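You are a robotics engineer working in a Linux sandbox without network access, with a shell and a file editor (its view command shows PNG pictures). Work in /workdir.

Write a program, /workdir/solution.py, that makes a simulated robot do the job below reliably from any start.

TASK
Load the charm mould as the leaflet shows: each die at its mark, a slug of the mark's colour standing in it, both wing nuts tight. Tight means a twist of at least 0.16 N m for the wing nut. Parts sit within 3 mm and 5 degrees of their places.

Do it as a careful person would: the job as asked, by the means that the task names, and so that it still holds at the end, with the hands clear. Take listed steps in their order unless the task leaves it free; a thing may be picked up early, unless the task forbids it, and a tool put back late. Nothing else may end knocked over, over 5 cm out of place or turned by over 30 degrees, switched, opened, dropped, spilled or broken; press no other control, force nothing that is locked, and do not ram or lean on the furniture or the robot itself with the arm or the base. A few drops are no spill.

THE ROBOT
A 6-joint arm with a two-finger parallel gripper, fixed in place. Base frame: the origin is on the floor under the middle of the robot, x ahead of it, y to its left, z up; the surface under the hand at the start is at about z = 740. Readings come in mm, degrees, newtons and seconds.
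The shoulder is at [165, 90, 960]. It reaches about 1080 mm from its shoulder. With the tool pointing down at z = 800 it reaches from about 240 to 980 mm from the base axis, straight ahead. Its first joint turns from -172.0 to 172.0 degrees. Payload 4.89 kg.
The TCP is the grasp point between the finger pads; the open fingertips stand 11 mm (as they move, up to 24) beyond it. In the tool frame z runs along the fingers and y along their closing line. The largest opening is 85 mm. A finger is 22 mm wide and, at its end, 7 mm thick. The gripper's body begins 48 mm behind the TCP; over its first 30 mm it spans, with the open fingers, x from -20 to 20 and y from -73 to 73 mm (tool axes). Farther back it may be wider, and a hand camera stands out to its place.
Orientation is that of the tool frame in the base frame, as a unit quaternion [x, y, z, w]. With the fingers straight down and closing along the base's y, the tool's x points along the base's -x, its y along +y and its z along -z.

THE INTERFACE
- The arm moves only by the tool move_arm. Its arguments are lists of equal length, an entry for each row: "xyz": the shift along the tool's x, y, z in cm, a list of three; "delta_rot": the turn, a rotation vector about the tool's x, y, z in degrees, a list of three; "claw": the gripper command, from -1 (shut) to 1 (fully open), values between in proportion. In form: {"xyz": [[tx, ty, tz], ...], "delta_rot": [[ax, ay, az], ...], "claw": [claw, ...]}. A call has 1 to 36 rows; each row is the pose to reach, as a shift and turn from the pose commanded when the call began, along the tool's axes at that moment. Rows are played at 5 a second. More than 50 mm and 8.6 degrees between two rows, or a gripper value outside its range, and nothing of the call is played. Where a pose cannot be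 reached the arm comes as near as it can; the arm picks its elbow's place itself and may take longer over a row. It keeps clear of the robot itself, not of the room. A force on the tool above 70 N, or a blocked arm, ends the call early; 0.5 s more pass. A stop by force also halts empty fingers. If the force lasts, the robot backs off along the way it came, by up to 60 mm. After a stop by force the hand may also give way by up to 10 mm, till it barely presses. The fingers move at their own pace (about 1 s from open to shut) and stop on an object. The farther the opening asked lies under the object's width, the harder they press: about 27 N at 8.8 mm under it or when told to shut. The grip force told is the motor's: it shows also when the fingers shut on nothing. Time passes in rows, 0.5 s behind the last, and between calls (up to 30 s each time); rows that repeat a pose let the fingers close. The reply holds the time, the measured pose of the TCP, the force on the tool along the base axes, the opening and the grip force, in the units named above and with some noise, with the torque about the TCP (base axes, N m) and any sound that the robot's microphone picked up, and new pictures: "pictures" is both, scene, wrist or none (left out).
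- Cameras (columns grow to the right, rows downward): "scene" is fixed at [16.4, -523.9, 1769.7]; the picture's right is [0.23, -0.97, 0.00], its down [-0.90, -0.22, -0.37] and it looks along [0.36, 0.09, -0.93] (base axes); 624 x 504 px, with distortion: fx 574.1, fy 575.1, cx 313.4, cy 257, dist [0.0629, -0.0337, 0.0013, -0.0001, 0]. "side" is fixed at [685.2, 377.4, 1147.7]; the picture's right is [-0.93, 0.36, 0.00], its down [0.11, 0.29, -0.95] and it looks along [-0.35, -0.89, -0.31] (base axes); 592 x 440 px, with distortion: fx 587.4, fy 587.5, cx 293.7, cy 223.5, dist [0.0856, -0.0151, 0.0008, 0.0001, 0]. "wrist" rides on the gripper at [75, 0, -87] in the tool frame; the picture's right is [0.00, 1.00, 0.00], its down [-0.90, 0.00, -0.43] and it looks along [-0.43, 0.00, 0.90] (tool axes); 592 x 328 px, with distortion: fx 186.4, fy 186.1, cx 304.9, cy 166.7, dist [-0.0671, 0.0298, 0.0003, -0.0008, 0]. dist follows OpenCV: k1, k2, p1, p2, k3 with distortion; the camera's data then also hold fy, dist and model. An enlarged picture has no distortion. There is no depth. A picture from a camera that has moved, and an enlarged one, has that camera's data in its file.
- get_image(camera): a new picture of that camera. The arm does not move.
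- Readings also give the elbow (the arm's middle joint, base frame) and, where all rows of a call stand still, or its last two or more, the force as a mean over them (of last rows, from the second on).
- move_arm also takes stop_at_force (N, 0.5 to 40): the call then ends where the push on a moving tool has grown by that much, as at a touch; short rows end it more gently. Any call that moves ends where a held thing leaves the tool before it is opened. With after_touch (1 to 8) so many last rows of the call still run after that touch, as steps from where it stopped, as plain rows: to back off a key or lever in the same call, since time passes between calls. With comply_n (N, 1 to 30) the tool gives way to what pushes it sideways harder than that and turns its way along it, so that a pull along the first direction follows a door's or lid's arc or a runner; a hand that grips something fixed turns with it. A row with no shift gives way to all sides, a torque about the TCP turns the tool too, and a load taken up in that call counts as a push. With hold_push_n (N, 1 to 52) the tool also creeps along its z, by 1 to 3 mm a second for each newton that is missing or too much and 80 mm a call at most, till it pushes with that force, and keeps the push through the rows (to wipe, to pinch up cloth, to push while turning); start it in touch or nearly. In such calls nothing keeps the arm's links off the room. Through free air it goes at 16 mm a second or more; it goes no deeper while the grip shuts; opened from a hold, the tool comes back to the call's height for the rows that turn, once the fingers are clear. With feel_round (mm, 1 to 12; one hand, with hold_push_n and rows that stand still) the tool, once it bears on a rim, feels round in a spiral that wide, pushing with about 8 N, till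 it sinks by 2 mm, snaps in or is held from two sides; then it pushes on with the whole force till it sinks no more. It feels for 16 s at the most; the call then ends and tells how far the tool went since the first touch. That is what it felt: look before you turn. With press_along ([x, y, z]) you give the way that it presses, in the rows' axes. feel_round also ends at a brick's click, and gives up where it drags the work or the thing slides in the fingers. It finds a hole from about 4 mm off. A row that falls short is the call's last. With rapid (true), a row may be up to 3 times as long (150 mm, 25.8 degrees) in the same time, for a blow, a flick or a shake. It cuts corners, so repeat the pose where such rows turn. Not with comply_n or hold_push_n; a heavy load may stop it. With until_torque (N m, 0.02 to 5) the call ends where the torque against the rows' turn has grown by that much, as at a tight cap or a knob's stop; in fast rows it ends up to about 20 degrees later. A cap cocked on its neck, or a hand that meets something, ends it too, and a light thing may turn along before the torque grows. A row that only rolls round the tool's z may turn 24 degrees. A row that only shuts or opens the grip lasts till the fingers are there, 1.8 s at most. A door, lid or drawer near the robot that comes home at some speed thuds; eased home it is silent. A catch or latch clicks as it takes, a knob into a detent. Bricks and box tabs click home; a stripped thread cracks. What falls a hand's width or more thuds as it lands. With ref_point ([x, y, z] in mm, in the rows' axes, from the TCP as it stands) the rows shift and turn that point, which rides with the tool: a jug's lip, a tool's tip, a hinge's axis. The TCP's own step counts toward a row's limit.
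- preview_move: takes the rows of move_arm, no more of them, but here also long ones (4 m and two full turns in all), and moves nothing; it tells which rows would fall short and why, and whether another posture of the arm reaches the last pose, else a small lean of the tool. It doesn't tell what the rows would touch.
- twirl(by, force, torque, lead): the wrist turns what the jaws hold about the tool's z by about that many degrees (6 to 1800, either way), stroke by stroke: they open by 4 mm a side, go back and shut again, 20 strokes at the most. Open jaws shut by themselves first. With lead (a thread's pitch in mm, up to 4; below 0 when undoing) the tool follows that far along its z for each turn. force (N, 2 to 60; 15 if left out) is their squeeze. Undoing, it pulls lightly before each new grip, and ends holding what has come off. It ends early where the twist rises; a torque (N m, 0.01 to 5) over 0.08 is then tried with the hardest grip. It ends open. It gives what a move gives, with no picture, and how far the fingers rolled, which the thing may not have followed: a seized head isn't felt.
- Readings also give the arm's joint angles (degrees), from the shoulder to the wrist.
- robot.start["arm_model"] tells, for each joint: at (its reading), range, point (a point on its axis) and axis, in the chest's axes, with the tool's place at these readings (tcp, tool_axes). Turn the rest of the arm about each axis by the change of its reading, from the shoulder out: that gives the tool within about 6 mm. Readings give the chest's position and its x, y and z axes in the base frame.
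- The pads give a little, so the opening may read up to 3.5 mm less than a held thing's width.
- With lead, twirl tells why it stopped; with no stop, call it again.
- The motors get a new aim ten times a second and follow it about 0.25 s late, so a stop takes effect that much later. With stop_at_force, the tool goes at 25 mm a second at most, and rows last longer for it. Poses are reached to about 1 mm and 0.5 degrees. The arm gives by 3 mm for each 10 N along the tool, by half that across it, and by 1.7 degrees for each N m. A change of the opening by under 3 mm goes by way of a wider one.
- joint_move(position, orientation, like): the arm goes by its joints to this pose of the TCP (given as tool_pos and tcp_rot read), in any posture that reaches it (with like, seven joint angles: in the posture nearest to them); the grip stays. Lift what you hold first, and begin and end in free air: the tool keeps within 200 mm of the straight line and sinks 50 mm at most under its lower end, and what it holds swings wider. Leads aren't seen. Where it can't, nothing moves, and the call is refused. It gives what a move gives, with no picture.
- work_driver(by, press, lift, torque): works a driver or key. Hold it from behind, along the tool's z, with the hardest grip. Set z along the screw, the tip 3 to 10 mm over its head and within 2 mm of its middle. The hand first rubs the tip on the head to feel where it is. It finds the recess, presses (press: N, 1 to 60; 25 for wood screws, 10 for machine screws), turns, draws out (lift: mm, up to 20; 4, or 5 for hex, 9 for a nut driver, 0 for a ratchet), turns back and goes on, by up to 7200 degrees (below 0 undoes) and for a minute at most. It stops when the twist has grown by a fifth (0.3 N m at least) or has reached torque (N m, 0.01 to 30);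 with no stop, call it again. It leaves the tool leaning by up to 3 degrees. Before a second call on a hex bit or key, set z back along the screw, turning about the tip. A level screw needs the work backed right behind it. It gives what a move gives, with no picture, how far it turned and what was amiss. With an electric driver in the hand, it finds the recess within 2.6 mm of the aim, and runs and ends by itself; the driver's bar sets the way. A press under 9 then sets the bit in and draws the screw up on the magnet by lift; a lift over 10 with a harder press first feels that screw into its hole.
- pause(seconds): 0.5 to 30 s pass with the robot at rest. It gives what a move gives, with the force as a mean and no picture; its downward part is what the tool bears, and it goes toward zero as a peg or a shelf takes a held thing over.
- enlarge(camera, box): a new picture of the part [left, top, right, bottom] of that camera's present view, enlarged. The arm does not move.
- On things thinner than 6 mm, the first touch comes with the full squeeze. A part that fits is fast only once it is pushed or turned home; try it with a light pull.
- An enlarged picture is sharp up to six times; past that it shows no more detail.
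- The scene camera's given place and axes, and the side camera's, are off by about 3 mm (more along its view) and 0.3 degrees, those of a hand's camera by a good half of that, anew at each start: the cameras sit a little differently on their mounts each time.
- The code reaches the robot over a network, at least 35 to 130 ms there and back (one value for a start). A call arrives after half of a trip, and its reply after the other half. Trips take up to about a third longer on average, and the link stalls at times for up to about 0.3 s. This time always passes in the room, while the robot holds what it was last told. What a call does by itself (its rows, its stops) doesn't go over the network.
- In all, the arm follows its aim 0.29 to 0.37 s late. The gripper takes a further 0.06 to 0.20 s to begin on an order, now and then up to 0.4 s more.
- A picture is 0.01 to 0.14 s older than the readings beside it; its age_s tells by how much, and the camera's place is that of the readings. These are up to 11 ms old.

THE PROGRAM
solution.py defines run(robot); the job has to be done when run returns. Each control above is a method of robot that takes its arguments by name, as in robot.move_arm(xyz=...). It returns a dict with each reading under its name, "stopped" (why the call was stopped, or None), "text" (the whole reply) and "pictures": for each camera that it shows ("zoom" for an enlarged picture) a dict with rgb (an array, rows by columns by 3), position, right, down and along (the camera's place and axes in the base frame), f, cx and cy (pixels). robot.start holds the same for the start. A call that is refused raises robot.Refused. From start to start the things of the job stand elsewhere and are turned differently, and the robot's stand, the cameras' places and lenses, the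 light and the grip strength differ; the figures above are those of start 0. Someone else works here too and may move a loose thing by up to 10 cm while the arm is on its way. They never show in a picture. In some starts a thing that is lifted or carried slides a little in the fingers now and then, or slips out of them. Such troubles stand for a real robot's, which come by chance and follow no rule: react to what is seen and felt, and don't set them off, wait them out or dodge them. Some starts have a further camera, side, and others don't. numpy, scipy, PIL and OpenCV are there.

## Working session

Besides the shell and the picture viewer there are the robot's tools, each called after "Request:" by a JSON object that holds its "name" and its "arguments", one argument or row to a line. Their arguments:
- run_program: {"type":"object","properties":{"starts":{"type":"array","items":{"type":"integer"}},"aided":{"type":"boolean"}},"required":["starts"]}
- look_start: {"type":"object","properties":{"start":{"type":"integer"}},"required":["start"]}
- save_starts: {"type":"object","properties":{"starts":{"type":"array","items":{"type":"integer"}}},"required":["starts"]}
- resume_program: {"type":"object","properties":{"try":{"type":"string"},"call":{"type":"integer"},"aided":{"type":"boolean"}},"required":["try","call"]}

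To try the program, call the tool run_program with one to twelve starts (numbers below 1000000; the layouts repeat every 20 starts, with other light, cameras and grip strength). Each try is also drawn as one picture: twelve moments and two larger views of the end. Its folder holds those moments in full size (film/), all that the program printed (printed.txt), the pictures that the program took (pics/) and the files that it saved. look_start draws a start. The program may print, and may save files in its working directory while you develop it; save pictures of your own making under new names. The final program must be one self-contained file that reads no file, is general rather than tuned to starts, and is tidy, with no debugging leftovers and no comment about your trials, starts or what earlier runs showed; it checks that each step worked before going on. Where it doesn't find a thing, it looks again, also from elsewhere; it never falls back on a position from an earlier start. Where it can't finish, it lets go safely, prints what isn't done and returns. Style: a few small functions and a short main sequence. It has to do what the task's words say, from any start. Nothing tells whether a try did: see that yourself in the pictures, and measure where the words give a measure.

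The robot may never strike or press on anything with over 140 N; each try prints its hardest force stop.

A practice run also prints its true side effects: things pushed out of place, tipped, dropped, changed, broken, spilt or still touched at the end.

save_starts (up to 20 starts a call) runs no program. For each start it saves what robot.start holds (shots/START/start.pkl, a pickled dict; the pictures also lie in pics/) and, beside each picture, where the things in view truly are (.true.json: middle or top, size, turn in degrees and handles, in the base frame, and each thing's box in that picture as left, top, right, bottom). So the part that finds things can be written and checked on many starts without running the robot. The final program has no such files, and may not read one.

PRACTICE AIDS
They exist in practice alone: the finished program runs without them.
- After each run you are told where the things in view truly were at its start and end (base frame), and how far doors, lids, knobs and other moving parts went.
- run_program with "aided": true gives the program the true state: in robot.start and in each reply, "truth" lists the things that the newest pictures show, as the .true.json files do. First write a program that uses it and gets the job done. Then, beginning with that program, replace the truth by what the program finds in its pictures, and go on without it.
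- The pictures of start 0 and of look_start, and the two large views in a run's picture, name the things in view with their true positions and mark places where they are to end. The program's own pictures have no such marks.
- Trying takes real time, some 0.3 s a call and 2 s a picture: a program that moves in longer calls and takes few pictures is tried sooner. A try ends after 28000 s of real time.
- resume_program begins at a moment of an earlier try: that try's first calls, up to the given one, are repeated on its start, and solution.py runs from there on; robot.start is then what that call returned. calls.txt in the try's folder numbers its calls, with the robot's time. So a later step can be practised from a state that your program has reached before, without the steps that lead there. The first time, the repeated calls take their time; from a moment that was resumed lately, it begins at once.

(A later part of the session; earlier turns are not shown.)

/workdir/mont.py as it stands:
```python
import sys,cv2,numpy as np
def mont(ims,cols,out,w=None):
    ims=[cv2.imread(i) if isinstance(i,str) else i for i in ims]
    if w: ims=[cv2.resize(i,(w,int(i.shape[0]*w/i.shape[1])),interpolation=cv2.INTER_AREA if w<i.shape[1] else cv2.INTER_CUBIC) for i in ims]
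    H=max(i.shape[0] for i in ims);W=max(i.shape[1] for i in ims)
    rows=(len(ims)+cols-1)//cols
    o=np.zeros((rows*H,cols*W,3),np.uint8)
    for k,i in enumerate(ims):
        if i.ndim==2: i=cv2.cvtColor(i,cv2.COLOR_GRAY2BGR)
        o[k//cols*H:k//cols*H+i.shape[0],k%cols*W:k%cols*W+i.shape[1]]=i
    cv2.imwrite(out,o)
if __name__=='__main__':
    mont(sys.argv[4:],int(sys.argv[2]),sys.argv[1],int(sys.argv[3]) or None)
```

```bash
cd /workdir && cat src/3_arm.py src/4_find.py
```

```text
# ---------------------------------------------------------------- the arm

SHOULDER = np.array([60, 0, 960])
CAMERA = frame(75, 0, -87.2) @ frame(ry=-25.5) @ frame(rz=90)


def posture(tool):
    """The first and the last joint's angles at this pose, and how far the arm is stretched (817 at most)."""
    wrist = apply(tool, [0, 0, -242]) - SHOULDER
    swing = np.arctan2(wrist[1], wrist[0]) - np.arcsin(min(1, 133.3 / np.hypot(*wrist[:2])))
    side = np.array([-np.sin(swing), np.cos(swing), 0])
    ahead = np.cross(tool[:3, 2], side)
    stretch = np.linalg.norm(wrist - 133.3 * side - 100 * ahead / np.linalg.norm(ahead))
    return np.degrees(swing), wrap(np.degrees(swing) + 180 - yaw_of(tool)), stretch


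def within_reach(tool):
    """The pose, moved in or out along its radius till the arm has it with ease."""
    out = (tool[:2, 3] - SHOULDER[:2]) / np.linalg.norm(tool[:2, 3] - SHOULDER[:2])
    tool = frame(*out * max(0, 330 - out @ (tool[:2, 3] - SHOULDER[:2]))) @ tool
    for _ in range(6):
        tool = frame(*-out * max(0, posture(tool)[2] - 795)) @ tool
    return tool


def fingertip(gap):
    """How far the fingers reach beyond the TCP at this opening."""
    return 24.3 - 57.15 + np.sqrt(57.15 ** 2 - (gap / 2 - 6.2) ** 2)


def hand_points(gap):
    """Points that fill the fingers, the gripper and its camera with a margin, and what a touch of each costs."""
    half, tip, points = gap / 2, fingertip(gap), []
    for z in [*np.arange(tip + 1, tip - 16, -4), *np.arange(tip - 22, -80, -10)]:
        low = z > tip - 16
        outer = np.interp(z, [-50, tip - 38, tip - 22, tip - 10, tip], [76, half + 30, half + 17, half + 13, half + 9])
        xs = np.linspace(-12.5, 12.5, 7) if low else np.linspace(-22, 22, 5) * (0.7 if z > -40 else 1)
        ys = np.linspace(half if z > -40 else 5, outer, 4 if z > -40 else 7)
        points += [(x, side * y, z, 0.25 if low else 0.05) for x in xs for y in ys for side in (-1, 1)]
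    points += [(x, y, z, 0.03) for x in range(-62, 105, 11) for y in range(-33, 34, 11) for z in (-76, -110)]
    return np.array(points)[:, :3], np.array(points)[:, 3]


class Hand:
    """The robot's tool: its moves, its readings and its camera."""

    def __init__(self, robot):
        self.robot, self.lens, self.gap = robot, robot.start['pictures']['wrist'], 85
        self.mount, self.offsets, self.reply = np.eye(4), [], robot.start
        self.note(self.lens)

    def note(self, picture):
        """Learn the constant offset between the places told for the camera and for the tool."""
        turn = Rotation.from_quat(self.reply['tcp_rot'])
        self.offsets.append(picture['position'] - turn.apply(CAMERA[:3, 3]) - np.array(self.reply['tool_pos']))

    @property
    def pose(self):
        return frame(*np.mean(self.offsets, axis=0) + self.reply['tool_pos'],
                     *Rotation.from_quat(self.reply['tcp_rot']).as_rotvec(degrees=True))

    @property
    def width(self):
        return self.reply['finger_gap']

    def play(self, rows, **stops):
        """Play poses given from the tool's own. True if the call ran to its end."""
        self.reply = self.robot.move_arm(xyz=[(row[:3, 3] / 10).tolist() for row in rows],
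                                         delta_rot=[turn_of(row).tolist() for row in rows],
                                         claw=[self.gap / 42.5 - 1] * len(rows), **stops)
        return not self.reply['stopped']

    def move(self, goal, step=40, rest=0, **stops):
        """Go straight to the pose, turning the way that the last joint allows. True if nothing stopped it."""
        start = self.pose
        swing, roll, _ = np.subtract(posture(goal), posture(start))
        lean = turn_of(inv(start) @ frame(rz=roll - swing) @ goal)
        count = int(max(apart(start, goal) / step, (abs(swing - roll) + np.linalg.norm(lean)) / 8)) + 1
        path = [start]
        for share in [*np.arange(1, count + 1) / count] + [1] * rest:
            path.append(frame(rz=(swing - roll) * share) @ start @ frame(0, 0, 0, *lean * share))
            path[-1][:3, 3] = start[:3, 3] + (goal[:3, 3] - start[:3, 3]) * share
        return all(self.play(inv(path[k]) @ path[k + 1:k + 21], **stops) for k in range(0, len(path) - 1, 20))

    def settle(self, goal):
        """Work off what a move has left between the tool and the pose."""
        for _ in range(6):
            miss = inv(goal) @ self.pose
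            if np.hypot(*miss[:2, 3]) < 0.3 and abs(miss[2, 3]) < 0.7 and np.abs(turn_of(miss)).max() < 0.2:
                return
            self.move(goal)

    def rise(self, height=TRAVEL):
        if self.pose[2, 3] < height - 5:
            self.move(frame(z=20) @ self.pose, step=10)
            self.move(within_reach(at_height(self.pose, height)))

    def travel(self, goal):
        """Go up, across above everything on the table, and stop at or over the pose."""
        self.rise()
        if not self.move(within_reach(at_height(goal, max(goal[2, 3], TRAVEL))), rest=1):
            raise Problem('the arm was stopped on its way')

    def descend(self, goal):
        """Come down to the pose from above, stopping at a touch."""
        if not self.move(goal, step=15, stop_at_force=8) or apart(self.pose, goal) > 6:
            raise Problem('the hand met something on its way down')
        self.settle(goal)

    def grip(self, gap):
        self.gap = gap
        self.play([np.eye(4)] * 2)

    def roll(self, angle, sink=0, step=15, **stops):
        """Turn clockwise about the fingers. True if nothing stopped it."""
        count = int(abs(angle) / step) + 1
        return self.play([frame(z=sink * k / count, rz=angle * k / count) for k in range(1, count + 1)], **stops)

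    def feel(self):
        self.reply = self.robot.pause(seconds=0.5)
        return np.array(self.reply['mean force'])

    def look(self, points=None):
        """A picture of these points, or else of all that lies before the fingers."""
        size, centre = np.array(self.lens['rgb'].shape[1::-1]), np.array([self.lens['cx'], self.lens['cy']])
        seen = np.array([[-0.94, -0.87, 1], [0.94, 0.17, 1]])
        if points is not None:
            seen = apply(inv(self.pose @ CAMERA @ self.mount), points)
        pixels = np.clip(centre + self.lens['f'] * seen[:, :2] / np.maximum(seen[:, 2:], 1), 0, size)
        half = size * np.clip(np.max(np.ptp(pixels, axis=0) / size), 1 / 6, 1) / 2
        middle = np.clip((pixels.min(axis=0) + pixels.max(axis=0)) / 2, half, size - half)
        box = np.rint(np.r_[middle - half, middle + half]).astype(int).tolist()
        picture = self.robot.enlarge(camera='wrist', box=box)['pictures']['zoom']
        self.note(picture)
        return View(picture, self.mount)

    def look_at(self, kind, pose, margin):
        return self.look(apply(pose, kind.points[:, None] + margin * np.vstack([np.eye(3), -np.eye(3)])).reshape(-1, 3))


# ---------------------------------------------------------------- the parts and the workplace

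class Grip:
    """A way to take a part: the tool's yaws on it, its width there, the fingertips' height and a preference."""

    def __init__(self, yaws, width, tips, cost=0, fits=True, shift=0):
        self.yaws, self.width, self.tips, self.cost, self.fits, self.shift = yaws, width, tips, cost, fits, shift

    def tool(self, yaw, pitch):
        """The tool's pose in the part's frame."""
        slant = np.radians(pitch)
        beyond = (6 - 11 * abs(np.sin(slant))) / np.cos(slant)
        return downward(0, 0, self.tips + 6, yaw, pitch) @ frame(self.shift, 0, beyond - fingertip(self.width))


class Part:
    """A part of the job: how it looks, how it is taken, its seat on the mould and the height where it enters."""

    def __init__(self, name, kind, colour, size, grips, seat, entry):
        self.name, self.kind, self.colour, self.size = name, kind, colour, size
        self.grips, self.seat, self.entry = grips, seat, entry


def list_parts(marks):
    """The parts in the leaflet's order, given each mark's figure and hue."""
    along, across, around = (0, 180), (90, 270), range(0, 360, 15)
    die = [Grip(along, 42, 9), Grip(along, 42, 15, 1), Grip(across, 42, 9, 3, False), Grip(across, 42, 15, 3, False)]
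    slug = [Grip(around, 14, 9), Grip(around, 14, 15, 1.5)]
    bar = [Grip(along, 36, 4, shift=6), Grip(along, 36, 4, 4, False, 50), Grip(along, 36, 14, 6, False)]
    spring = [Grip(around, 20, 7), Grip(around, 20, 15, 1)]
    nut = [Grip(across, 39, 6), Grip(along, 17, 2.5, 2, False), Grip(along, 4, 11, 3, False)]
    pockets = list(zip(POCKETS, marks))
    return ([Part(f'{figure} die', DIES[figure], (-68, 20, 0.3, 2), 34, die, frame(x, MIDLINE, 14), 20)
             for x, (figure, _) in pockets]
            + [Part(f'slug for the {figure}', SLUG, (hue, 17, 0.25, 2), 16, slug, frame(x, MIDLINE, 30), 36)
               for x, (figure, hue) in pockets]
            + [Part('press bar', BAR, (115, 35, 0.08, 0.3), 36, bar, frame(0, MIDLINE, 52), STUD_TOP - 6)]
            + [Part(f'spring {n + 1}', SPRING, (122, 20, 0.3, 2), 20, spring, frame(x, MIDLINE, 70), STUD_TOP)
               for n, x in enumerate(STUDS)]
            + [Part(f'wing nut {n + 1}', NUT, (110, 45, 0.05, 0.3), 16, nut, frame(x, MIDLINE, 103), STUD_TOP)
               for n, x in enumerate(STUDS)])


class Bench:
    """What is known of the workplace: the mould's pose, the boxes that it fills, and the overviews so far."""

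    def __init__(self, hand):
        self.hand, self.mould, self.views = hand, None, []
        self.stations = [(-150, 110), (-150, -90), (230, -90), (230, 110)]
        self.boxes = [np.array(box, float) for box in [[(-141, -54, 0), (141, 54, 13)], [(-116, -38, 0), (116, 38, 20)]]
                      + [[(x - 6, MIDLINE - 6, 0), (x + 6, MIDLINE + 6, STUD_TOP + 3)] for x in STUDS]]

    def overview(self, tool):
        self.hand.travel(tool)
        self.views.append(self.hand.look())
        return self.views[-1]

    def in_mould(self, points):
        local = apply(inv(self.mould), points)
        return np.any([np.all((local > low - 1) & (local < high + 1), axis=-1) for low, high in self.boxes], axis=0)

    def blocked(self, points, known=()):
        """From 0 to 1, how surely each point lies in something: no overview has seen bare table through it."""
        corners = [apply(self.mould, list(itertools.product(*box.T))) for box in self.boxes]
        doubt, cleared = np.full(points.shape[:-1], 0.2), np.zeros(points.shape[:-1], bool)
        for view in self.views:
            busy, mine = view.busy(), np.zeros(view.light.shape[:2], np.uint8)
            for solid in [*corners, *known]:
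                cv2.fillConvexPoly(mine, cv2.convexHull(np.int32(np.clip(view.project(solid), -9999, 9999))), 1)
            pixels = view.project(points)
            state = sample(busy * (1 - 0.5 * cv2.dilate(mine, np.ones((7, 7)))), pixels)
            shown = view.shows(pixels)
            cleared |= shown & (state < 0.25)
            doubt = np.where(shown & (state > 0.75), 1, np.where(shown & ((state < 0.25) | (doubt < 1)), 0, doubt))
        solid = self.in_mould(points) | (points[..., 2] < TABLE)
        return np.where(solid, 2, doubt * np.where(cleared, 0.03, 1))


# ---------------------------------------------------------------- finding things

def align(mould, views, mount_freedom=(0,) * 6):
    """The mould's pose, and the camera's mount, that bring the marks to where the views show them."""
    seen = [(view, mark, read_mark(view, mould @ frame(*mark))) for view in views for mark in MARKS]
    seen = [(view, mark, reading[0]) for view, mark, reading in seen if reading]
    if len(seen) < 2 * len(views):
        raise Problem('the marks of the mould cannot be seen')
    mount = views[0].mount

    def moved(x):
        for view in views:
            view.mount = mount @ frame(*x[4:] * mount_freedom)
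        return mould @ frame(5 * x[0], 5 * x[1], x[2] * any(mount_freedom), rz=2 * x[3])

    def misfit(x):
        pose = moved(x)
        return np.r_[x, np.ravel([(view.project(apply(pose, mark)) - pixel) * view.grain(pose) / 0.1
                                  for view, mark, pixel in seen])]

    return moved(least_squares(misfit, np.zeros(10), loss='soft_l1', f_scale=2).x)


def find_mould(bench):
    """Look from above where the scene camera points, then around that place, till the mould is seen."""
    scene = bench.hand.robot.start['pictures']['scene']
    aim = np.array(scene['position']) + np.array(scene['along']) * (TABLE - scene['position'][2]) / scene['along'][2]
    bench.hand.rise(TABLE + 310)
    for turn in (0, -20, 20, -40, 40, -60, 60):
        spot = apply(frame(rz=turn), aim)
        view = bench.overview(downward(*spot[:2], TABLE + 310, np.degrees(np.arctan2(spot[1], spot[0])) + 180))
        guess = search(MOULD, [frame(*spot, rz=yaw) for yaw in range(0, 360, 4)], view, 260, 2.5)
        mould, score = fit(MOULD, guess, [view], [5, 5, 0, 0, 0, 3], reaches=(5, 3, 2, 1))
        if score > 0.45 and sum(bool(read_mark(view, mould @ frame(*mark))) for mark in MARKS) >= 2:
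            return mould
    raise Problem('the mould was not found')


def calibrate(bench):
    """View the marks from several sides to learn how the camera sits. Gives each mark's figure and hue."""
    hand, views = bench.hand, []
    for yaw, pitch, height in [(-90, 0, 150), (-90, 25, 170), (0, 0, 200), (0, 0, 80), (180, 0, 80)]:
        tool = bench.mould @ downward(*MARKS[1], yaw, pitch) @ frame(z=-height)
        hand.travel(tool)
        hand.move(tool, rest=2)
        views.append(hand.look(apply(bench.mould, oblong(150, 40, 1, 20, *MARKS[1, :2]))))
    for _ in range(2):
        bench.mould = align(bench.mould, views, (2, 2, 2.5, 0.2, 0.2, 0.2))
    for thing in [hand, *bench.views]:
        thing.mount = views[0].mount
    readings = [read_mark(views[0], bench.mould @ frame(*mark)) for mark in MARKS]
    if not all(readings) or {figure for _, figure, _ in readings} != set(FIGURES):
        raise Problem('the marks cannot be read')
    return [reading[1:] for reading in readings]


def locate(part, guess, view, reach):
    """The part standing on the table near the guess, and a score from 0 to 1 for its being that part."""
    kind = part.kind
    yaws = np.arange(0, kind.period or 1, np.clip(200 / kind.radius, 2.5, 10))
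    pose = search(kind, [guess @ frame(rz=yaw) for yaw in yaws], view, reach, max(view.grain(guess), kind.radius / 50, 0.5))
    pose, score = fit(kind, pose, [view], [3, 3, 0, 0, 0, 5 * bool(kind.period)])
    if kind in DIES.values():
        score = min(score, fit(Kind([], kind.loops[1:], 360), pose, [view], [0.2, 0.2, 0, 0, 0, 0], reaches=[1])[1])
    return pose, score


def look_closely(hand, part, guess):
    """The part's pose from an enlarged picture; None if it isn't there."""
    pose, score = locate(part, guess, hand.look_at(part.kind, guess, 12), 12)
    return pose if score > (0.58 if part.kind in (NUT, BAR) else 0.66) else None


def find(bench, part):
    """Go from one overview to the next till the part is seen and a close look bears that out."""
    for spread, yaw in [(1, -90), (0.5, -30), (1.4, -150)]:
        for x, y in list(bench.stations):
            view = bench.overview(bench.mould @ downward(x * spread, min(y * spread, 110), 290, yaw))
            spots = blobs(view, part.colour, part.size, TABLE + 0.6 * part.kind.height, 8)
            guesses = [locate(part, frame(*spot[:2], TABLE), view, max(8, part.kind.radius - 15))
                       for spot in spots if not bench.in_mould(spot)]
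            for guess, score in sorted(guesses, key=lambda g: -g[1])[:3]:
                pose = look_closely(bench.hand, part, guess) if score > 0.5 else None
                if pose is not None:
                    bench.stations.sort(key=lambda station: station != (x, y))
                    return pose
    raise Problem('it was not found')
```

```bash
cd /workdir && cat src/5_handle.py; cat devrun.py hooks.py build.sh
```

```text
# ---------------------------------------------------------------- taking and placing

def choose_grip(bench, part, pose, tried):
    """The grip and tool pose that keep the hand clearest of other things."""
    options = []
    for grip in part.grips:
        points, weights = hand_points(grip.width + 10)
        tools = [(pose @ grip.tool(yaw, pitch), abs(pitch)) for yaw in grip.yaws for pitch in (0, -15, 15, -28, 28)]
        tools = [(tool, lean) for tool, lean in tools if abs(posture(tool)[1]) < 165 and posture(tool)[2] < 800]
        if tools:
            touches = bench.blocked(np.array([apply(tool, points) for tool, _ in tools]),
                                    [apply(pose, part.kind.points)]) @ weights
            for (tool, lean), touch in zip(tools, touches):
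                again = sum(np.linalg.norm(turn_of(inv(tool) @ old)) < 25 and apart(tool, old) < 4 for old in tried)
                options.append((touch + grip.cost + (3 + lean / 15) * (lean > 0) + abs(posture(tool)[1]) / 200 + 3 * again,
                                grip, tool))
    if not options:
        raise Problem('it is out of reach')
    return min(options, key=lambda option: option[0])[1:]


def pick(bench, part, tried):
    """Find the part, grip it and lift it. Gives the grip and the part's pose in the tool's frame."""
    hand, pose = bench.hand, find(bench, part)
    grip, tool = choose_grip(bench, part, pose, tried)
    hand.gap = grip.width + 10
    hand.travel(tool)
    hand.descend(frame(z=45 - grip.tips) @ tool)
    now = look_closely(hand, part, pose)
    if now is None or apart(now, pose) > 4:
        raise Problem('it has been moved')
    now = now @ frame(rz=wrap(yaw_of(now) - yaw_of(pose), part.kind.period or 1) - yaw_of(now) + yaw_of(pose))
    tool = now @ inv(pose) @ tool
    tried.append(tool)
    hand.settle(frame(z=part.kind.height + 4 - grip.tips) @ tool)
    hand.descend(tool)
    hand.grip(0)
    if abs(hand.width - grip.width + 1) > 3:
        hand.grip(grip.width + 10)
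        raise Problem('the fingers did not shut on it')
    held = inv(hand.pose) @ now
    hand.rise()
    return grip, measure(hand, part, grip, held)


def measure(hand, part, grip, held):
    """Check that the part is still in the fingers and see how it sits there."""
    if hand.width < grip.width - 3.5:
        raise Problem('it slipped out of the fingers')
    view, tool, pivot = hand.look_at(part.kind, hand.pose @ held, 8), hand.pose, frame(z=fingertip(grip.width) - 6)
    poses = [tool @ pivot @ frame(ry=pitch) @ inv(pivot) @ held for pitch in (0, -6, 6, -12, 12, -20, 20, -30, 30)]
    guesses = [poses[0], search(part.kind, poses, view, 10, max(0.5, part.kind.radius / 100))]
    fits = [fit(part.kind, guess, [view], [2, 0.4, 1.5, 0.3, 3, 0.5], tool) for guess in guesses]
    pose, score = max(fits, key=lambda f: f[1])
    return inv(tool) @ pose


def set_down(bench, part, grip, held):
    """Stand the part on a free piece of table, where it can be gripped afresh."""
    hand, kind = bench.hand, part.kind
    bench.overview(bench.mould @ downward(0, -60, 290, -90))
    spots = [bench.mould @ frame(x, y) for x in range(-200, 201, 25) for y in (-115, -140, -165)]
    spots = [spot for spot in spots if 350 < np.linalg.norm(spot[:2, 3] - SHOULDER[:2]) < 800]
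    room = np.array([(x, y, 5) for x in np.linspace(-1, 1, 41) * (kind.radius + 35) for y in np.linspace(-55, 55, 23)])
    crowding = bench.blocked(np.array([apply(spot, room) for spot in spots])).sum(axis=1)
    spot = spots[np.argmin(crowding + [apart(spot, bench.mould) / 100 for spot in spots])]
    tool = placing(part, spot, held)
    hand.travel(tool)
    hand.descend(frame(z=12) @ tool)
    hand.move(frame(z=-6) @ tool, step=1.5, stop_at_force=2.5)
    hand.grip(grip.width + 10)
    hand.rise()


def placing(part, place, held):
    """The tool's pose that puts the held part at that place, with the fingers across the mould where that is free."""
    tool, period = place @ inv(held), part.kind.period
    yaws = np.arange(0, 360, period or 180) + (0 if period else yaw_of(place) - yaw_of(tool))
    return min((place @ frame(rz=yaw) @ inv(held) for yaw in yaws), key=lambda tool: abs(posture(tool)[1]))


def insert(bench, part, grip, held):
    """Bring the held part over its seat and let it down till it rests there."""
    hand, seat, above = bench.hand, bench.mould @ part.seat, frame(z=part.entry - part.seat[2, 3] + 4)
    hand.travel(placing(part, seat, held))
    hand.descend(frame(z=12) @ above @ placing(part, seat, held))
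    held = measure(hand, part, grip, held)
    tool = placing(part, seat, held)
    hand.descend(above @ tool)
    free = hand.feel()
    for attempt in range(6):
        hand.move(at_height(hand.pose, tool[2, 3] - 2), step=3, stop_at_force=6)
        push = hand.feel() - free
        if hand.width < grip.width - 3.5:
            raise Problem('it slipped out of the fingers')
        if hand.pose[2, 3] < tool[2, 3] + 1.5:
            return
        if np.hypot(*push[:2]) > 1.5:
            hand.move(frame(*0.2 * push[:2]) @ hand.pose)
        else:
            hand.play([np.eye(4)] * 2, hold_push_n=8, feel_round=3)
    raise Problem('it does not go home')


def inspect(bench):
    """Look at the mould from the front and note where it now lies."""
    hand = bench.hand
    hand.travel(bench.mould @ downward(0, -40, 185, -90))
    view = hand.look(apply(bench.mould, oblong(240, 80, 1, 20)))
    bench.mould = align(bench.mould, [view])


def is_seated(bench, part, seat):
    pose = bench.mould @ seat
    found, score = fit(part.kind, pose, [bench.hand.look_at(part.kind, pose, 10)], [1.5, 1.5, 0, 0, 0, bool(part.kind.period)])
    return score > 0.45 and apart(found, pose) < 2.5


# ---------------------------------------------------------------- the wing nuts

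PITCH = 1.25


def start_thread(hand, grip):
    """Turn the nut that rests on its stud till the thread takes it. Gives its wings' direction."""
    hand.roll(120, step=8, hold_push_n=3)
    resting = hand.pose
    if hand.move(frame(z=4) @ resting, step=1, stop_at_force=4):
        raise Problem('the thread does not take it')
    hand.move(resting)
    return yaw_of(hand.pose) + 90


def take_wings(bench, nut):
    """Shut the fingers flat on the wings of the nut, with the wrist wound back."""
    hand = bench.hand
    tool = min((nut @ Grip((), 4, 11.5).tool(yaw, 0) for yaw in (0, 180)), key=lambda t: abs(posture(t)[1] + 75))
    if apart(hand.pose, tool) > 20:
        hand.travel(tool)
        hand.descend(frame(z=15) @ tool)
    hand.move(tool)
    hand.settle(tool)
    hand.grip(0)
    if not 1.5 < hand.width < 6.5:
        raise Problem('the fingers did not shut on its wings')


def run_down(bench, part, yaw):
    """Spin the nut down in half turns till it bears. Gives its pose."""
    hand = bench.hand
    nut = frame(*apply(bench.mould, part.seat[:3, 3]) - [0, 0, PITCH / 3], rz=yaw)
    for _ in range(16):
        take_wings(bench, nut)
        before = posture(hand.pose)[1]
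        free = hand.roll(100 - before, sink=PITCH * (100 - before) / 360, step=8, until_torque=0.1)
        turned = posture(hand.pose)[1] - before
        nut = frame(z=-PITCH * turned / 360) @ nut @ frame(rz=-turned)
        hand.grip(50)
        if not free and nut[2, 3] < bench.mould[2, 3] + 97:
            return nut
    raise Problem('it does not come down on its spring')


def tighten(bench, nut):
    """Turn the nut on in small steps till the wrist feels it tight."""
    hand = bench.hand
    take_wings(bench, nut)
    for _ in range(50):
        twists = []
        for _ in range(3):
            hand.feel()
            twists.append(hand.reply['wrist_torque'][2])
        if np.mean(twists) > 0.3:
            hand.grip(50)
            return
        hand.roll(np.clip((0.3 - np.mean(twists)) * 40, 1.5, 8))
    raise Problem('it does not get tight')


# ---------------------------------------------------------------- the job

def install(bench, part):
    """Put the part in its seat, beginning anew where a step fails. Gives its pose on the mould."""
    hand, tried = bench.hand, []
    for _ in range(8):
        try:
            grip, held = pick(bench, part, tried)
            if not grip.fits or held[2, 2] > -np.cos(np.radians(10)):
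                set_down(bench, part, grip, held)
                continue
            insert(bench, part, grip, held)
            seat = part.seat
            if part.kind is NUT:
                yaw = start_thread(hand, grip)
                hand.grip(50)
                seat = inv(bench.mould) @ run_down(bench, part, yaw)
            else:
                hand.grip(grip.width + 8)
            inspect(bench)
            if is_seated(bench, part, seat):
                points = apply(seat, part.kind.points)
                bench.boxes.append(np.array([points.min(axis=0) - 2, points.max(axis=0) + 2]))
                return seat
            raise Problem('it is not in its seat')
        except Problem as problem:
            print(f'{part.name}: {problem}')
            raise
    raise Problem(f'the {part.name} could not be fitted')


def run(robot):
    bench = Bench(Hand(robot))
    try:
        bench.mould = find_mould(bench)
        parts = list_parts(calibrate(bench))
        for x, y in bench.stations[::-1][:3]:
            bench.overview(bench.mould @ downward(x, y, 290, -90))
        seats = [install(bench, part) for part in parts]
        for seat in seats[-2:]:
            tighten(bench, bench.mould @ seat)
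        print('The mould is loaded.')
    except Problem as problem:
        print(f'Not done: {problem}')
    bench.hand.rise()
"dev wrapper: logs calls and estimates against the truth"
import sys,time,pickle,traceback; sys.path.insert(0,'/workdir')
import numpy as np, cv2
import core
from core import *
np.set_printoptions(precision=2,suppress=True,linewidth=250)
S=dict(n=0,truth=None,pic=0,view=None)
LOG=open('log.txt','w')
def log(*a): print(f"[{S['n']}]",*a,file=LOG,flush=True)
class R:
    def __init__(s,r): s.r=r; s.start=r.start; s.Refused=r.Refused
    def __getattr__(s,k):
        def f(**kw):
            r=getattr(s.r,k)(**kw); S['n']+=1
            if r.get('truth'): S['truth']=r['truth']
            if 'tool_pos' in r:
                ex={a:b for a,b in kw.items() if a not in('xyz','delta_rot','claw')}
                print(f"    [{S['n']}] {k} {len(kw.get('xyz',[]))} {ex} t{r['t']} {r['tool_pos']} j6 {r['joint angles'][-1]} F{r.get('mean force',r['force'])} T{r['wrist_torque']} g{r['finger_gap']} {(r['stopped'] or '')[:110]}",*[r[q] for q in r if 'sound' in q or 'hear' in q],file=LOG,flush=True)
            return r
        return f
def terr(kind,pose):
    T=[t for t in S['truth'] or []]
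    if not T: return ''
    c=apply(pose,[0,0,kind.height/2]); t=min(T,key=lambda t:np.linalg.norm(c-t['centre']))
    return f"truth {t['name']} d={c-np.mean(S['hand'].offsets,0)-t['centre']} yaw {wrap(yaw_of(pose)-t['yaw'],kind.period or 1):.1f} tilt {t['tilt']} est {np.degrees(np.arccos(min(1,pose[2,2]))):.1f}"
def hook(name,fmt):
    f=getattr(core,name)
    def g(*a,**k):
        t0=time.process_time()
        try: r=f(*a,**k)
        except Problem as p: log(name,'PROBLEM',p); raise
        log(name,fmt(r,*a),f'cpu {time.process_time()-t0:.1f}'); return r
    setattr(core,name,g)
_fit=core.fit
def fit2(kind,pose,views,*a,**k):
    r=_fit(kind,pose,views,*a,**k); S['fit']=(r[0],r[1],views[0]); S.setdefault('sc',[]).append(round(float(r[1]),2)); return r
core.fit=fit2
def snap(tag,kind,pose,**extra):
    v=S['view']; im=np.ascontiguousarray(np.uint8(np.clip(np.exp(v.light)-8,0,255))[...,::-1])
    if pose is not None:
        for u,w in v.project(apply(pose,outline(kind,pose,v)[0])):
            if 0<=u<591 and 0<=w<327: im[int(round(w)),int(round(u))]=(0,255,0)
    n=f"k{S['n']:04d}_{tag.replace(' ','_')}"; cv2.putText(im,n,(4,14),0,.5,(255,255,255)); cv2.imwrite(n+'.jpg',im)
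    pickle.dump(dict(pic=S['picture'],mount=v.mount,pose=pose,tool=S['hand'].pose,truth=S['truth'],offset=np.mean(S['hand'].offsets,0),**extra),open(n+'.pkl','wb'))
    return ''
_V=core.View.__init__
def V2(s,p,m): _V(s,p,m); S['view']=s; S['picture']=p
core.View.__init__=V2
_H=core.Hand.__init__
def H2(s,r): _H(s,r); S['hand']=s
core.Hand.__init__=H2
def rel(P): return np.r_[P[:3,3],turn_of(P)]
exec(open('/workdir/hooks.py').read())
def run(robot,main=None):
    t0=time.time()
    try: (main or core.run)(R(robot))
    except Exception: traceback.print_exc(file=sys.stdout)
    log('end real',round(time.time()-t0),'cpu',round(time.process_time()))
hook('find_mould',lambda r,b:f"{rel(r)} score {S['sc'][-1]}")
hook('calibrate',lambda r,b:f"{r} {rel(b.mould)} mount {rel(b.hand.mount)}")
hook('look_closely',lambda r,h,p,g:f"{p.name} {None if r is None else rel(r)} {S['sc'][-2:]} {terr(p.kind,S['fit'][0])}"+snap('close '+p.name,p.kind,S['fit'][0]))
hook('choose_grip',lambda r,b,p,P,t:f"{p.name} w{r[0].width} tips {r[0].tips} fits {r[0].fits} roll {posture(r[1])[1]:.0f} stretch {posture(r[1])[2]:.0f} lean {np.degrees(np.arccos(-r[1][2,2]*.99999)):.0f} at {apply(inv(b.mould),P[:3,3])}")
def dh(r,held,k):
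    c=[0,0,k.height/2]; return np.r_[apply(r,c)-apply(held,c),turn_of(r@inv(held))]
hook('measure',lambda r,h,p,g,held:f"{p.name} change {dh(r,held,p.kind)} {S['sc'][-2:]} {terr(p.kind,h.pose@r)}"+snap('held '+p.name,p.kind,h.pose@r,held=held,width=g.width))
hook('insert',lambda r,b,p,g,h:p.name)
hook('inspect',lambda r,b:f"{rel(b.mould)}")
hook('is_seated',lambda r,b,p,s:f"{p.name} {r} {S['sc'][-1]} {rel(inv(b.mould@s)@S['fit'][0])} {terr(p.kind,S['fit'][0])}"+snap('seat '+p.name,p.kind,S['fit'][0]))
hook('run_down',lambda r,b,p,y:f"{rel(inv(b.mould)@r)}")
for n in('set_down','tighten','start_thread'): hook(n,lambda *a:'')
cd /workdir; cat src/[0-9]*.py > core.py
```

```bash
cd /workdir && ls runs | tail; ls runs/013_start4 | head -50; grep -v '^    ' runs/013_start4/log.txt | cut -c1-260; tail -22 runs/013_start4/log.txt | cut -c1-260
```

```text
011_start27
011_start29
011_start32
011_start34
011_start36
011_start37
012_start25
012_start4
013_start25
013_start4
calls.txt
film
film.png
k0053_close_flower_die.jpg
k0053_close_flower_die.pkl
k0062_close_flower_die.jpg
k0062_close_flower_die.pkl
k0076_held_flower_die.jpg
k0076_held_flower_die.pkl
k0085_held_flower_die.jpg
k0085_held_flower_die.pkl
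k0101_seat_flower_die.jpg
k0101_seat_flower_die.pkl
k0104_close_star_die.jpg
k0104_close_star_die.pkl
k0113_close_star_die.jpg
k0113_close_star_die.pkl
k0130_held_star_die.jpg
k0130_held_star_die.pkl
k0139_held_star_die.jpg
k0139_held_star_die.pkl
k0154_seat_star_die.jpg
k0154_seat_star_die.pkl
k0157_close_heart_die.jpg
k0157_close_heart_die.pkl
k0166_close_heart_die.jpg
k0166_close_heart_die.pkl
k0183_held_heart_die.jpg
k0183_held_heart_die.pkl
k0193_held_heart_die.jpg
k0193_held_heart_die.pkl
k0212_seat_heart_die.jpg
k0212_seat_heart_die.pkl
k0219_close_slug_for_the_flower.jpg
k0219_close_slug_for_the_flower.pkl
k0228_close_slug_for_the_flower.jpg
k0228_close_slug_for_the_flower.pkl
k0245_held_slug_for_the_flower.jpg
k0245_held_slug_for_the_flower.pkl
k0254_held_slug_for_the_flower.jpg
k0254_held_slug_for_the_flower.pkl
k0270_seat_slug_for_the_flower.jpg
k0270_seat_slug_for_the_flower.pkl
k0273_close_slug_for_the_star.jpg
k0273_close_slug_for_the_star.pkl
k0280_close_slug_for_the_star.jpg
k0280_close_slug_for_the_star.pkl
k0297_held_slug_for_the_star.jpg
k0297_held_slug_for_the_star.pkl
log.txt
[2] find_mould [ 601.29 -106.43  740.      0.      0.    -89.97] score 0.67 cpu 1.0
[24] calibrate [('flower', np.float32(74.896355)), ('star', np.float32(-85.28777)), ('heart', np.float32(8.830325))] [ 603.28 -105.28  739.96   -0.     -0.    -90.03] mount [ 1.48  0.33  4.54 -0.02 -0.05 -0.05] cpu 0.9
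[53] look_closely flower die [613.11 187.5  740.     0.     0.   -32.53] [0.88, 0.9] truth flower die d=[-0.45 -0.2  -0.02] yaw 0.5 tilt 0 est 0.0 cpu 0.3
[53] choose_grip flower die w42 tips 9 fits True roll 38 stretch 472 lean 0 at [-292.79    9.68    0.04] cpu 0.3
[62] look_closely flower die [612.69 188.17 740.     0.     0.   -32.25] [0.89, 0.94] truth flower die d=[-0.75  0.47 -0.02] yaw 0.7 tilt 0 est 0.0 cpu 0.5
[76] measure flower die change [-0.86  0.63  0.51  0.06  0.18 -0.09] [0.89, 0.89] truth flower die d=[-0.32 -0.14 -0.43] yaw -0.2 tilt 0 est 0.3 cpu 0.3
[85] measure flower die change [ 0.07  0.13 -0.03 -0.01  0.21 -0.1 ] [0.84, 0.84] truth flower die d=[-0.26  0.64 -0.29] yaw 0.4 tilt 0 est 0.2 cpu 0.3
[95] insert flower die cpu 0.3
[100] inspect [ 603.31 -105.21  739.96   -0.     -0.    -90.08] cpu 0.1
[101] is_seated flower die True 0.84 [-0.07 -0.62  0.    0.    0.    0.03] truth flower die d=[-0.68  0.12 -0.06] yaw -0.1 tilt 0 est 0.0 cpu 0.1
[104] look_closely star die [538.35  85.14 740.     0.     0.   -14.94] [0.89, 0.95] truth star die d=[-0.08 -0.59 -0.03] yaw 0.1 tilt 0 est 0.0 cpu 0.4
[104] choose_grip star die w42 tips 9 fits True roll 9 stretch 371 lean 0 at [-190.26  -65.23    0.04] cpu 0.4
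[113] look_closely star die [537.84  85.29 740.     0.     0.   -14.8 ] [0.88, 0.94] truth star die d=[-0.62 -0.42 -0.02] yaw 0.2 tilt 0 est 0.0 cpu 0.5
[130] measure star die change [-0.69  0.3   0.35  0.08 -0.28  0.12] [0.9, 0.9] truth star die d=[-0.43 -0.15 -0.88] yaw 0.1 tilt 0 est 0.3 cpu 0.3
[139] measure star die change [-0.15  0.02 -0.06  0.08 -0.33 -0.12] [0.89, 0.89] truth star die d=[ 0.08 -0.31 -0.62] yaw -0.2 tilt 1 est 0.1 cpu 0.3
[148] insert star die cpu 0.3
[153] inspect [ 603.42 -105.3   739.96   -0.     -0.    -90.08] cpu 0.1
[154] is_seated star die True 0.86 [-0.13 -0.62  0.    0.    0.    0.19] truth star die d=[-0.69  0.08 -0.05] yaw 0.1 tilt 0 est 0.0 cpu 0.1
[157] look_closely heart die [655.36 117.11 740.     0.     0.    83.43] [0.7, 0.77] truth heart die d=[-0.22 -0.56 -0.01] yaw -0.6 tilt 0 est 0.0 cpu 0.4
[157] choose_grip heart die w42 tips 9 fits True roll -85 stretch 495 lean 0 at [-222.48   51.63    0.04] cpu 0.3
[166] look_closely heart die [655.27 117.13 740.     0.     0.    83.74] [0.85, 0.96] truth heart die d=[-0.21 -0.58 -0.01] yaw -0.3 tilt 0 est 0.0 cpu 0.5
[183] measure heart die change [-0.63  0.15  0.63 -0.04  0.52  0.09] [0.92, 0.92] truth heart die d=[ 0.05 -0.13 -0.75] yaw -0.4 tilt 0 est 0.5 cpu 0.2
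[193] measure heart die change [ 0.17  0.12 -0.06  0.07 -0.34 -0.28] [0.9, 0.9] truth heart die d=[ 0.22  0.3  -0.49] yaw 0.2 tilt 0 est 0.4 cpu 0.2
[206] insert heart die cpu 0.3
[211] inspect [ 603.35 -105.03  739.96   -0.     -0.    -90.05] cpu 0.1
[212] is_seated heart die True 0.85 [ 0.04 -0.53  0.    0.    0.   -0.04] truth heart die d=[-0.75  0.18 -0.04] yaw -0.1 tilt 0 est 0.0 cpu 0.1
[219] look_closely slug for the flower [ 590.24 -344.78  740.      0.      0.      0.  ] [0.73, 0.75] truth plastic slug d=[-0.27 -0.53 -0.02] yaw 0.0 tilt 0 est 0.0 cpu 0.1
[219] choose_grip slug for the flower w14 tips 9 fits True roll -0 stretch 521 lean 0 at [239.76 -12.89   0.04] cpu 1.0
[228] look_closely slug for the flower [ 589.94 -344.15  740.      0.      0.      0.  ] [0.75, 0.82] truth plastic slug d=[-0.58  0.1  -0.02] yaw 0.0 tilt 0 est 0.0 cpu 0.1
[245] measure slug for the flower change [-1.36  0.46  1.51 -0.   -0.08 -0.  ] [0.81, 0.81] truth plastic slug d=[ 0.47 -0.73 -1.32] yaw 0.0 tilt 0 est 0.0 cpu 0.2
[254] measure slug for the flower change [-1.73 -0.08  2.01 -0.    5.49 -0.  ] [0.79, 0.9] truth plastic slug d=[-0.22 -2.05 -3.21] yaw -0.1 tilt 0 est 5.2 cpu 0.2
[264] insert slug for the flower cpu 0.2
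[269] inspect [ 603.52 -105.05  739.96   -0.     -0.    -90.01] cpu 0.1
[270] is_seated slug for the flower True 0.67 [-2.2  -0.59  0.    0.    0.   -0.  ] truth plastic slug d=[ 0.42  0.38 -0.05] yaw -0.0 tilt 0 est 0.0 cpu 0.1
[273] look_closely slug for the star [ 544.94 -373.15  740.      0.      0.      0.  ] [0.8, 0.86] truth plastic slug d=[-0.57  0.06 -0.02] yaw 0.0 tilt 0 est 0.0 cpu 0.1
[273] choose_grip slug for the star w14 tips 9 fits True roll -5 stretch 500 lean 0 at [268.12 -58.53   0.04] cpu 1.1
[280] look_closely slug for the star [ 544.98 -373.08  740.      0.      0.      0.  ] [0.86, 0.87] truth plastic slug d=[-0.52  0.14 -0.02] yaw 0.0 tilt 0 est 0.0 cpu 0.1
[297] measure slug for the star change [-0.42  0.48  1.02  0.01 -0.45 -0.  ] [0.8, 0.77] truth plastic slug d=[ 0.32 -0.33 -0.74] yaw 0.0 tilt 0 est 0.5 cpu 0.2
[298] insert PROBLEM the arm was stopped on its way
[298] end real 223 cpu 24
    [279] move_arm 1 {} t360.6 [544.5, -373.2, 808.8] j6 -5.3 F[0.0, 0.5, 0.3] T[0.01, 0.01, 0.03] g23.3 
[280] look_closely slug for the star [ 544.98 -373.08  740.      0.      0.      0.  ] [0.86, 0.87] truth plastic slug d=[-0.52  0.14 -0.02] yaw 0.0 tilt 0 est 0.0 cpu 0.1
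    [281] move_arm 1 {} t361.7 [544.5, -372.2, 791.0] j6 -5.3 F[-0.1, 0.2, 0.1] T[0.02, 0.01, -0.04] g23.3 
    [282] move_arm 1 {} t362.6 [544.5, -373.0, 790.3] j6 -5.6 F[-0.1, -0.8, 0.1] T[0.02, 0.0, -0.01] g23.3 
    [283] move_arm 1 {} t363.5 [544.7, -372.8, 790.4] j6 -4.9 F[0.3, -0.1, 0.1] T[0.02, -0.01, -0.06] g23.3 
    [284] move_arm 1 {} t364.4 [544.7, -372.7, 790.4] j6 -4.9 F[-0.3, -0.1, 0.2] T[-0.01, -0.03, 0.02] g23.3 
    [285] move_arm 1 {} t365.3 [544.4, -372.7, 789.5] j6 -5.7 F[0.3, 0.4, 0.3] T[0.0, 0.01, -0.03] g23.3 
    [286] move_arm 1 {} t366.2 [544.2, -373.5, 790.6] j6 -5.0 F[0.2, 0.3, 0.4] T[0.03, -0.02, 0.03] g23.3 
    [287] move_arm 2 {'stop_at_force': 8} t367.6 [543.6, -372.8, 773.5] j6 -5.3 F[0.2, -1.2, 0.4] T[-0.03, 0.03, -0.01] g23.3 
    [288] move_arm 1 {} t368.5 [544.9, -372.7, 772.8] j6 -5.0 F[0.3, 0.0, -0.1] T[-0.03, 0.0, 0.01] g23.3 
    [289] move_arm 1 {} t369.4 [544.9, -372.7, 772.8] j6 -5.2 F[-0.2, 0.0, -0.3] T[0.0, -0.03, 0.0] g23.3 
    [290] move_arm 1 {} t370.3 [544.9, -372.7, 773.9] j6 -5.4 F[1.3, 0.1, 0.9] T[-0.03, 0.02, 0.01] g23.3 
    [291] move_arm 1 {} t371.2 [544.8, -372.9, 773.9] j6 -5.2 F[-0.2, -0.5, -0.1] T[0.01, -0.01, -0.02] g23.3 
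    [292] move_arm 1 {} t372.1 [543.8, -372.7, 772.7] j6 -5.1 F[0.1, 0.4, 0.2] T[-0.01, 0.02, 0.0] g23.3 
    [293] move_arm 1 {} t373.0 [545.1, -372.7, 772.8] j6 -5.0 F[-1.0, 0.1, -0.5] T[0.0, 0.01, 0.01] g23.3 
    [294] move_arm 2 {} t374.7 [545.1, -372.7, 772.8] j6 -5.0 F[0.19, 0.0, 0.17] T[-0.01, -0.03, -0.01] g14.0 
    [295] move_arm 3 {} t376.0 [545.9, -373.4, 792.4] j6 -5.0 F[0.5, -0.3, -0.5] T[0.0, 0.04, 0.01] g14.0 
    [296] move_arm 4 {} t377.5 [544.3, -373.2, 925.1] j6 -5.1 F[-0.4, -0.6, 0.4] T[-0.03, 0.0, -0.01] g14.0 
[297] measure slug for the star change [-0.42  0.48  1.02  0.01 -0.45 -0.  ] [0.8, 0.77] truth plastic slug d=[ 0.32 -0.33 -0.74] yaw 0.0 tilt 0 est 0.5 cpu 0.2
    [298] move_arm 8 {} t379.8 [597.8, -153.4, 927.0] j6 51.9 F[0.4, 1.1, 0.3] T[-0.1, 0.02, -0.03] g0.0 stopped in row 8: the held thing left the tool; the commanded pose is now the measured one thud
[298] insert PROBLEM the arm was stopped on its way
[298] end real 223 cpu 24
```

```bash
cd /workdir && cat tl.py && python3 mont.py v/a.png 2 800 runs/013_start4/k0245*.jpg runs/013_start4/k0254*.jpg runs/013_start4/k0297*.jpg runs/013_start4/k0270*.jpg runs/013_start4/k0193*.jpg runs/013_start4/k0280*.jpg; ls runs/007_start4 | head -80
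```

```text
from core import *
import core,pickle,glob,time
from mont import mont
np.set_printoptions(precision=2,suppress=True,linewidth=200)
def load(f): return pickle.load(open(f if f.endswith('.pkl') else f+'.pkl','rb'))
def draw(view,items,rgb=None,k=1):
    im=np.ascontiguousarray(np.uint8(np.clip(np.exp(view.light)-8,0,255))[...,::-1])
    im=cv2.resize(im,None,fx=k,fy=k,interpolation=cv2.INTER_CUBIC)
    for kind,pose,*s in items:
        p,_=outline(kind,pose,view)
        uv=(view.project(apply(pose,p))+.5)*k-.5
        for u,v in uv:
            if 0<=u<im.shape[1]-1 and 0<=v<im.shape[0]-1: im[int(round(v)),int(round(u))]=(0,255,0)
        if s: cv2.putText(im,s[0] if isinstance(s[0],str) else f'{s[0]:.2f}',tuple(int(x) for x in np.clip(uv.min(0),[0,12],[540*k,320*k])),0,.45,(255,255,255))
    return im
def kind_of(n):
    return DIES[n.split()[0]] if n.endswith(' die') else {'slug':SLUG,'spring':SPRING,'bar':BAR,'nut':NUT}.get(n.split()[-1])
def tpose(t): return frame(*t['centre'][:2],740,rz=t['yaw'])
import json
def pic(f):
    f=f.replace('.png','').replace('.json',''); c=json.load(open(f+'.json')); c['rgb']=cv2.imread(f+'.png')[...,::-1]; return c
all.pkl
all.png
alls.pkl
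alls.png
bar_above.pkl
bar_above.png
bar_held.pkl
bar_held.png
bar_in.pkl
bar_in.png
bar_pre.pkl
bar_pre.png
calls.txt
film
film.png
flower die_above.pkl
flower die_above.png
flower die_held.pkl
flower die_held.png
flower die_in.pkl
flower die_in.png
flower die_pre.pkl
flower die_pre.png
heart die_above.pkl
heart die_above.png
heart die_held.pkl
heart die_held.png
heart die_in.pkl
heart die_in.png
heart die_pre.pkl
heart die_pre.png
nut_0_above.pkl
nut_0_above.png
nut_0_held.pkl
nut_0_held.png
nut_0_in.pkl
nut_0_in.png
nut_0_pre.pkl
nut_0_pre.png
nuts.pkl
nuts.png
pics
printed.txt
slug_0_above.pkl
slug_0_above.png
slug_0_held.pkl
slug_0_held.png
slug_0_in.pkl
slug_0_in.png
slug_0_pre.pkl
slug_0_pre.png
slug_1_above.pkl
slug_1_above.png
slug_1_held.pkl
slug_1_held.png
slug_1_in.pkl
slug_1_in.png
slug_1_pre.pkl
slug_1_pre.png
slug_2_above.pkl
slug_2_above.png
slug_2_held.pkl
slug_2_held.png
slug_2_in.pkl
slug_2_in.png
slug_2_pre.pkl
slug_2_pre.png
solution.py
spring_0_above.pkl
spring_0_above.png
spring_0_held.pkl
spring_0_held.png
spring_0_in.pkl
spring_0_in.png
spring_0_pre.pkl
spring_0_pre.png
spring_1_above.pkl
spring_1_above.png
spring_1_held.pkl
spring_1_held.png
```

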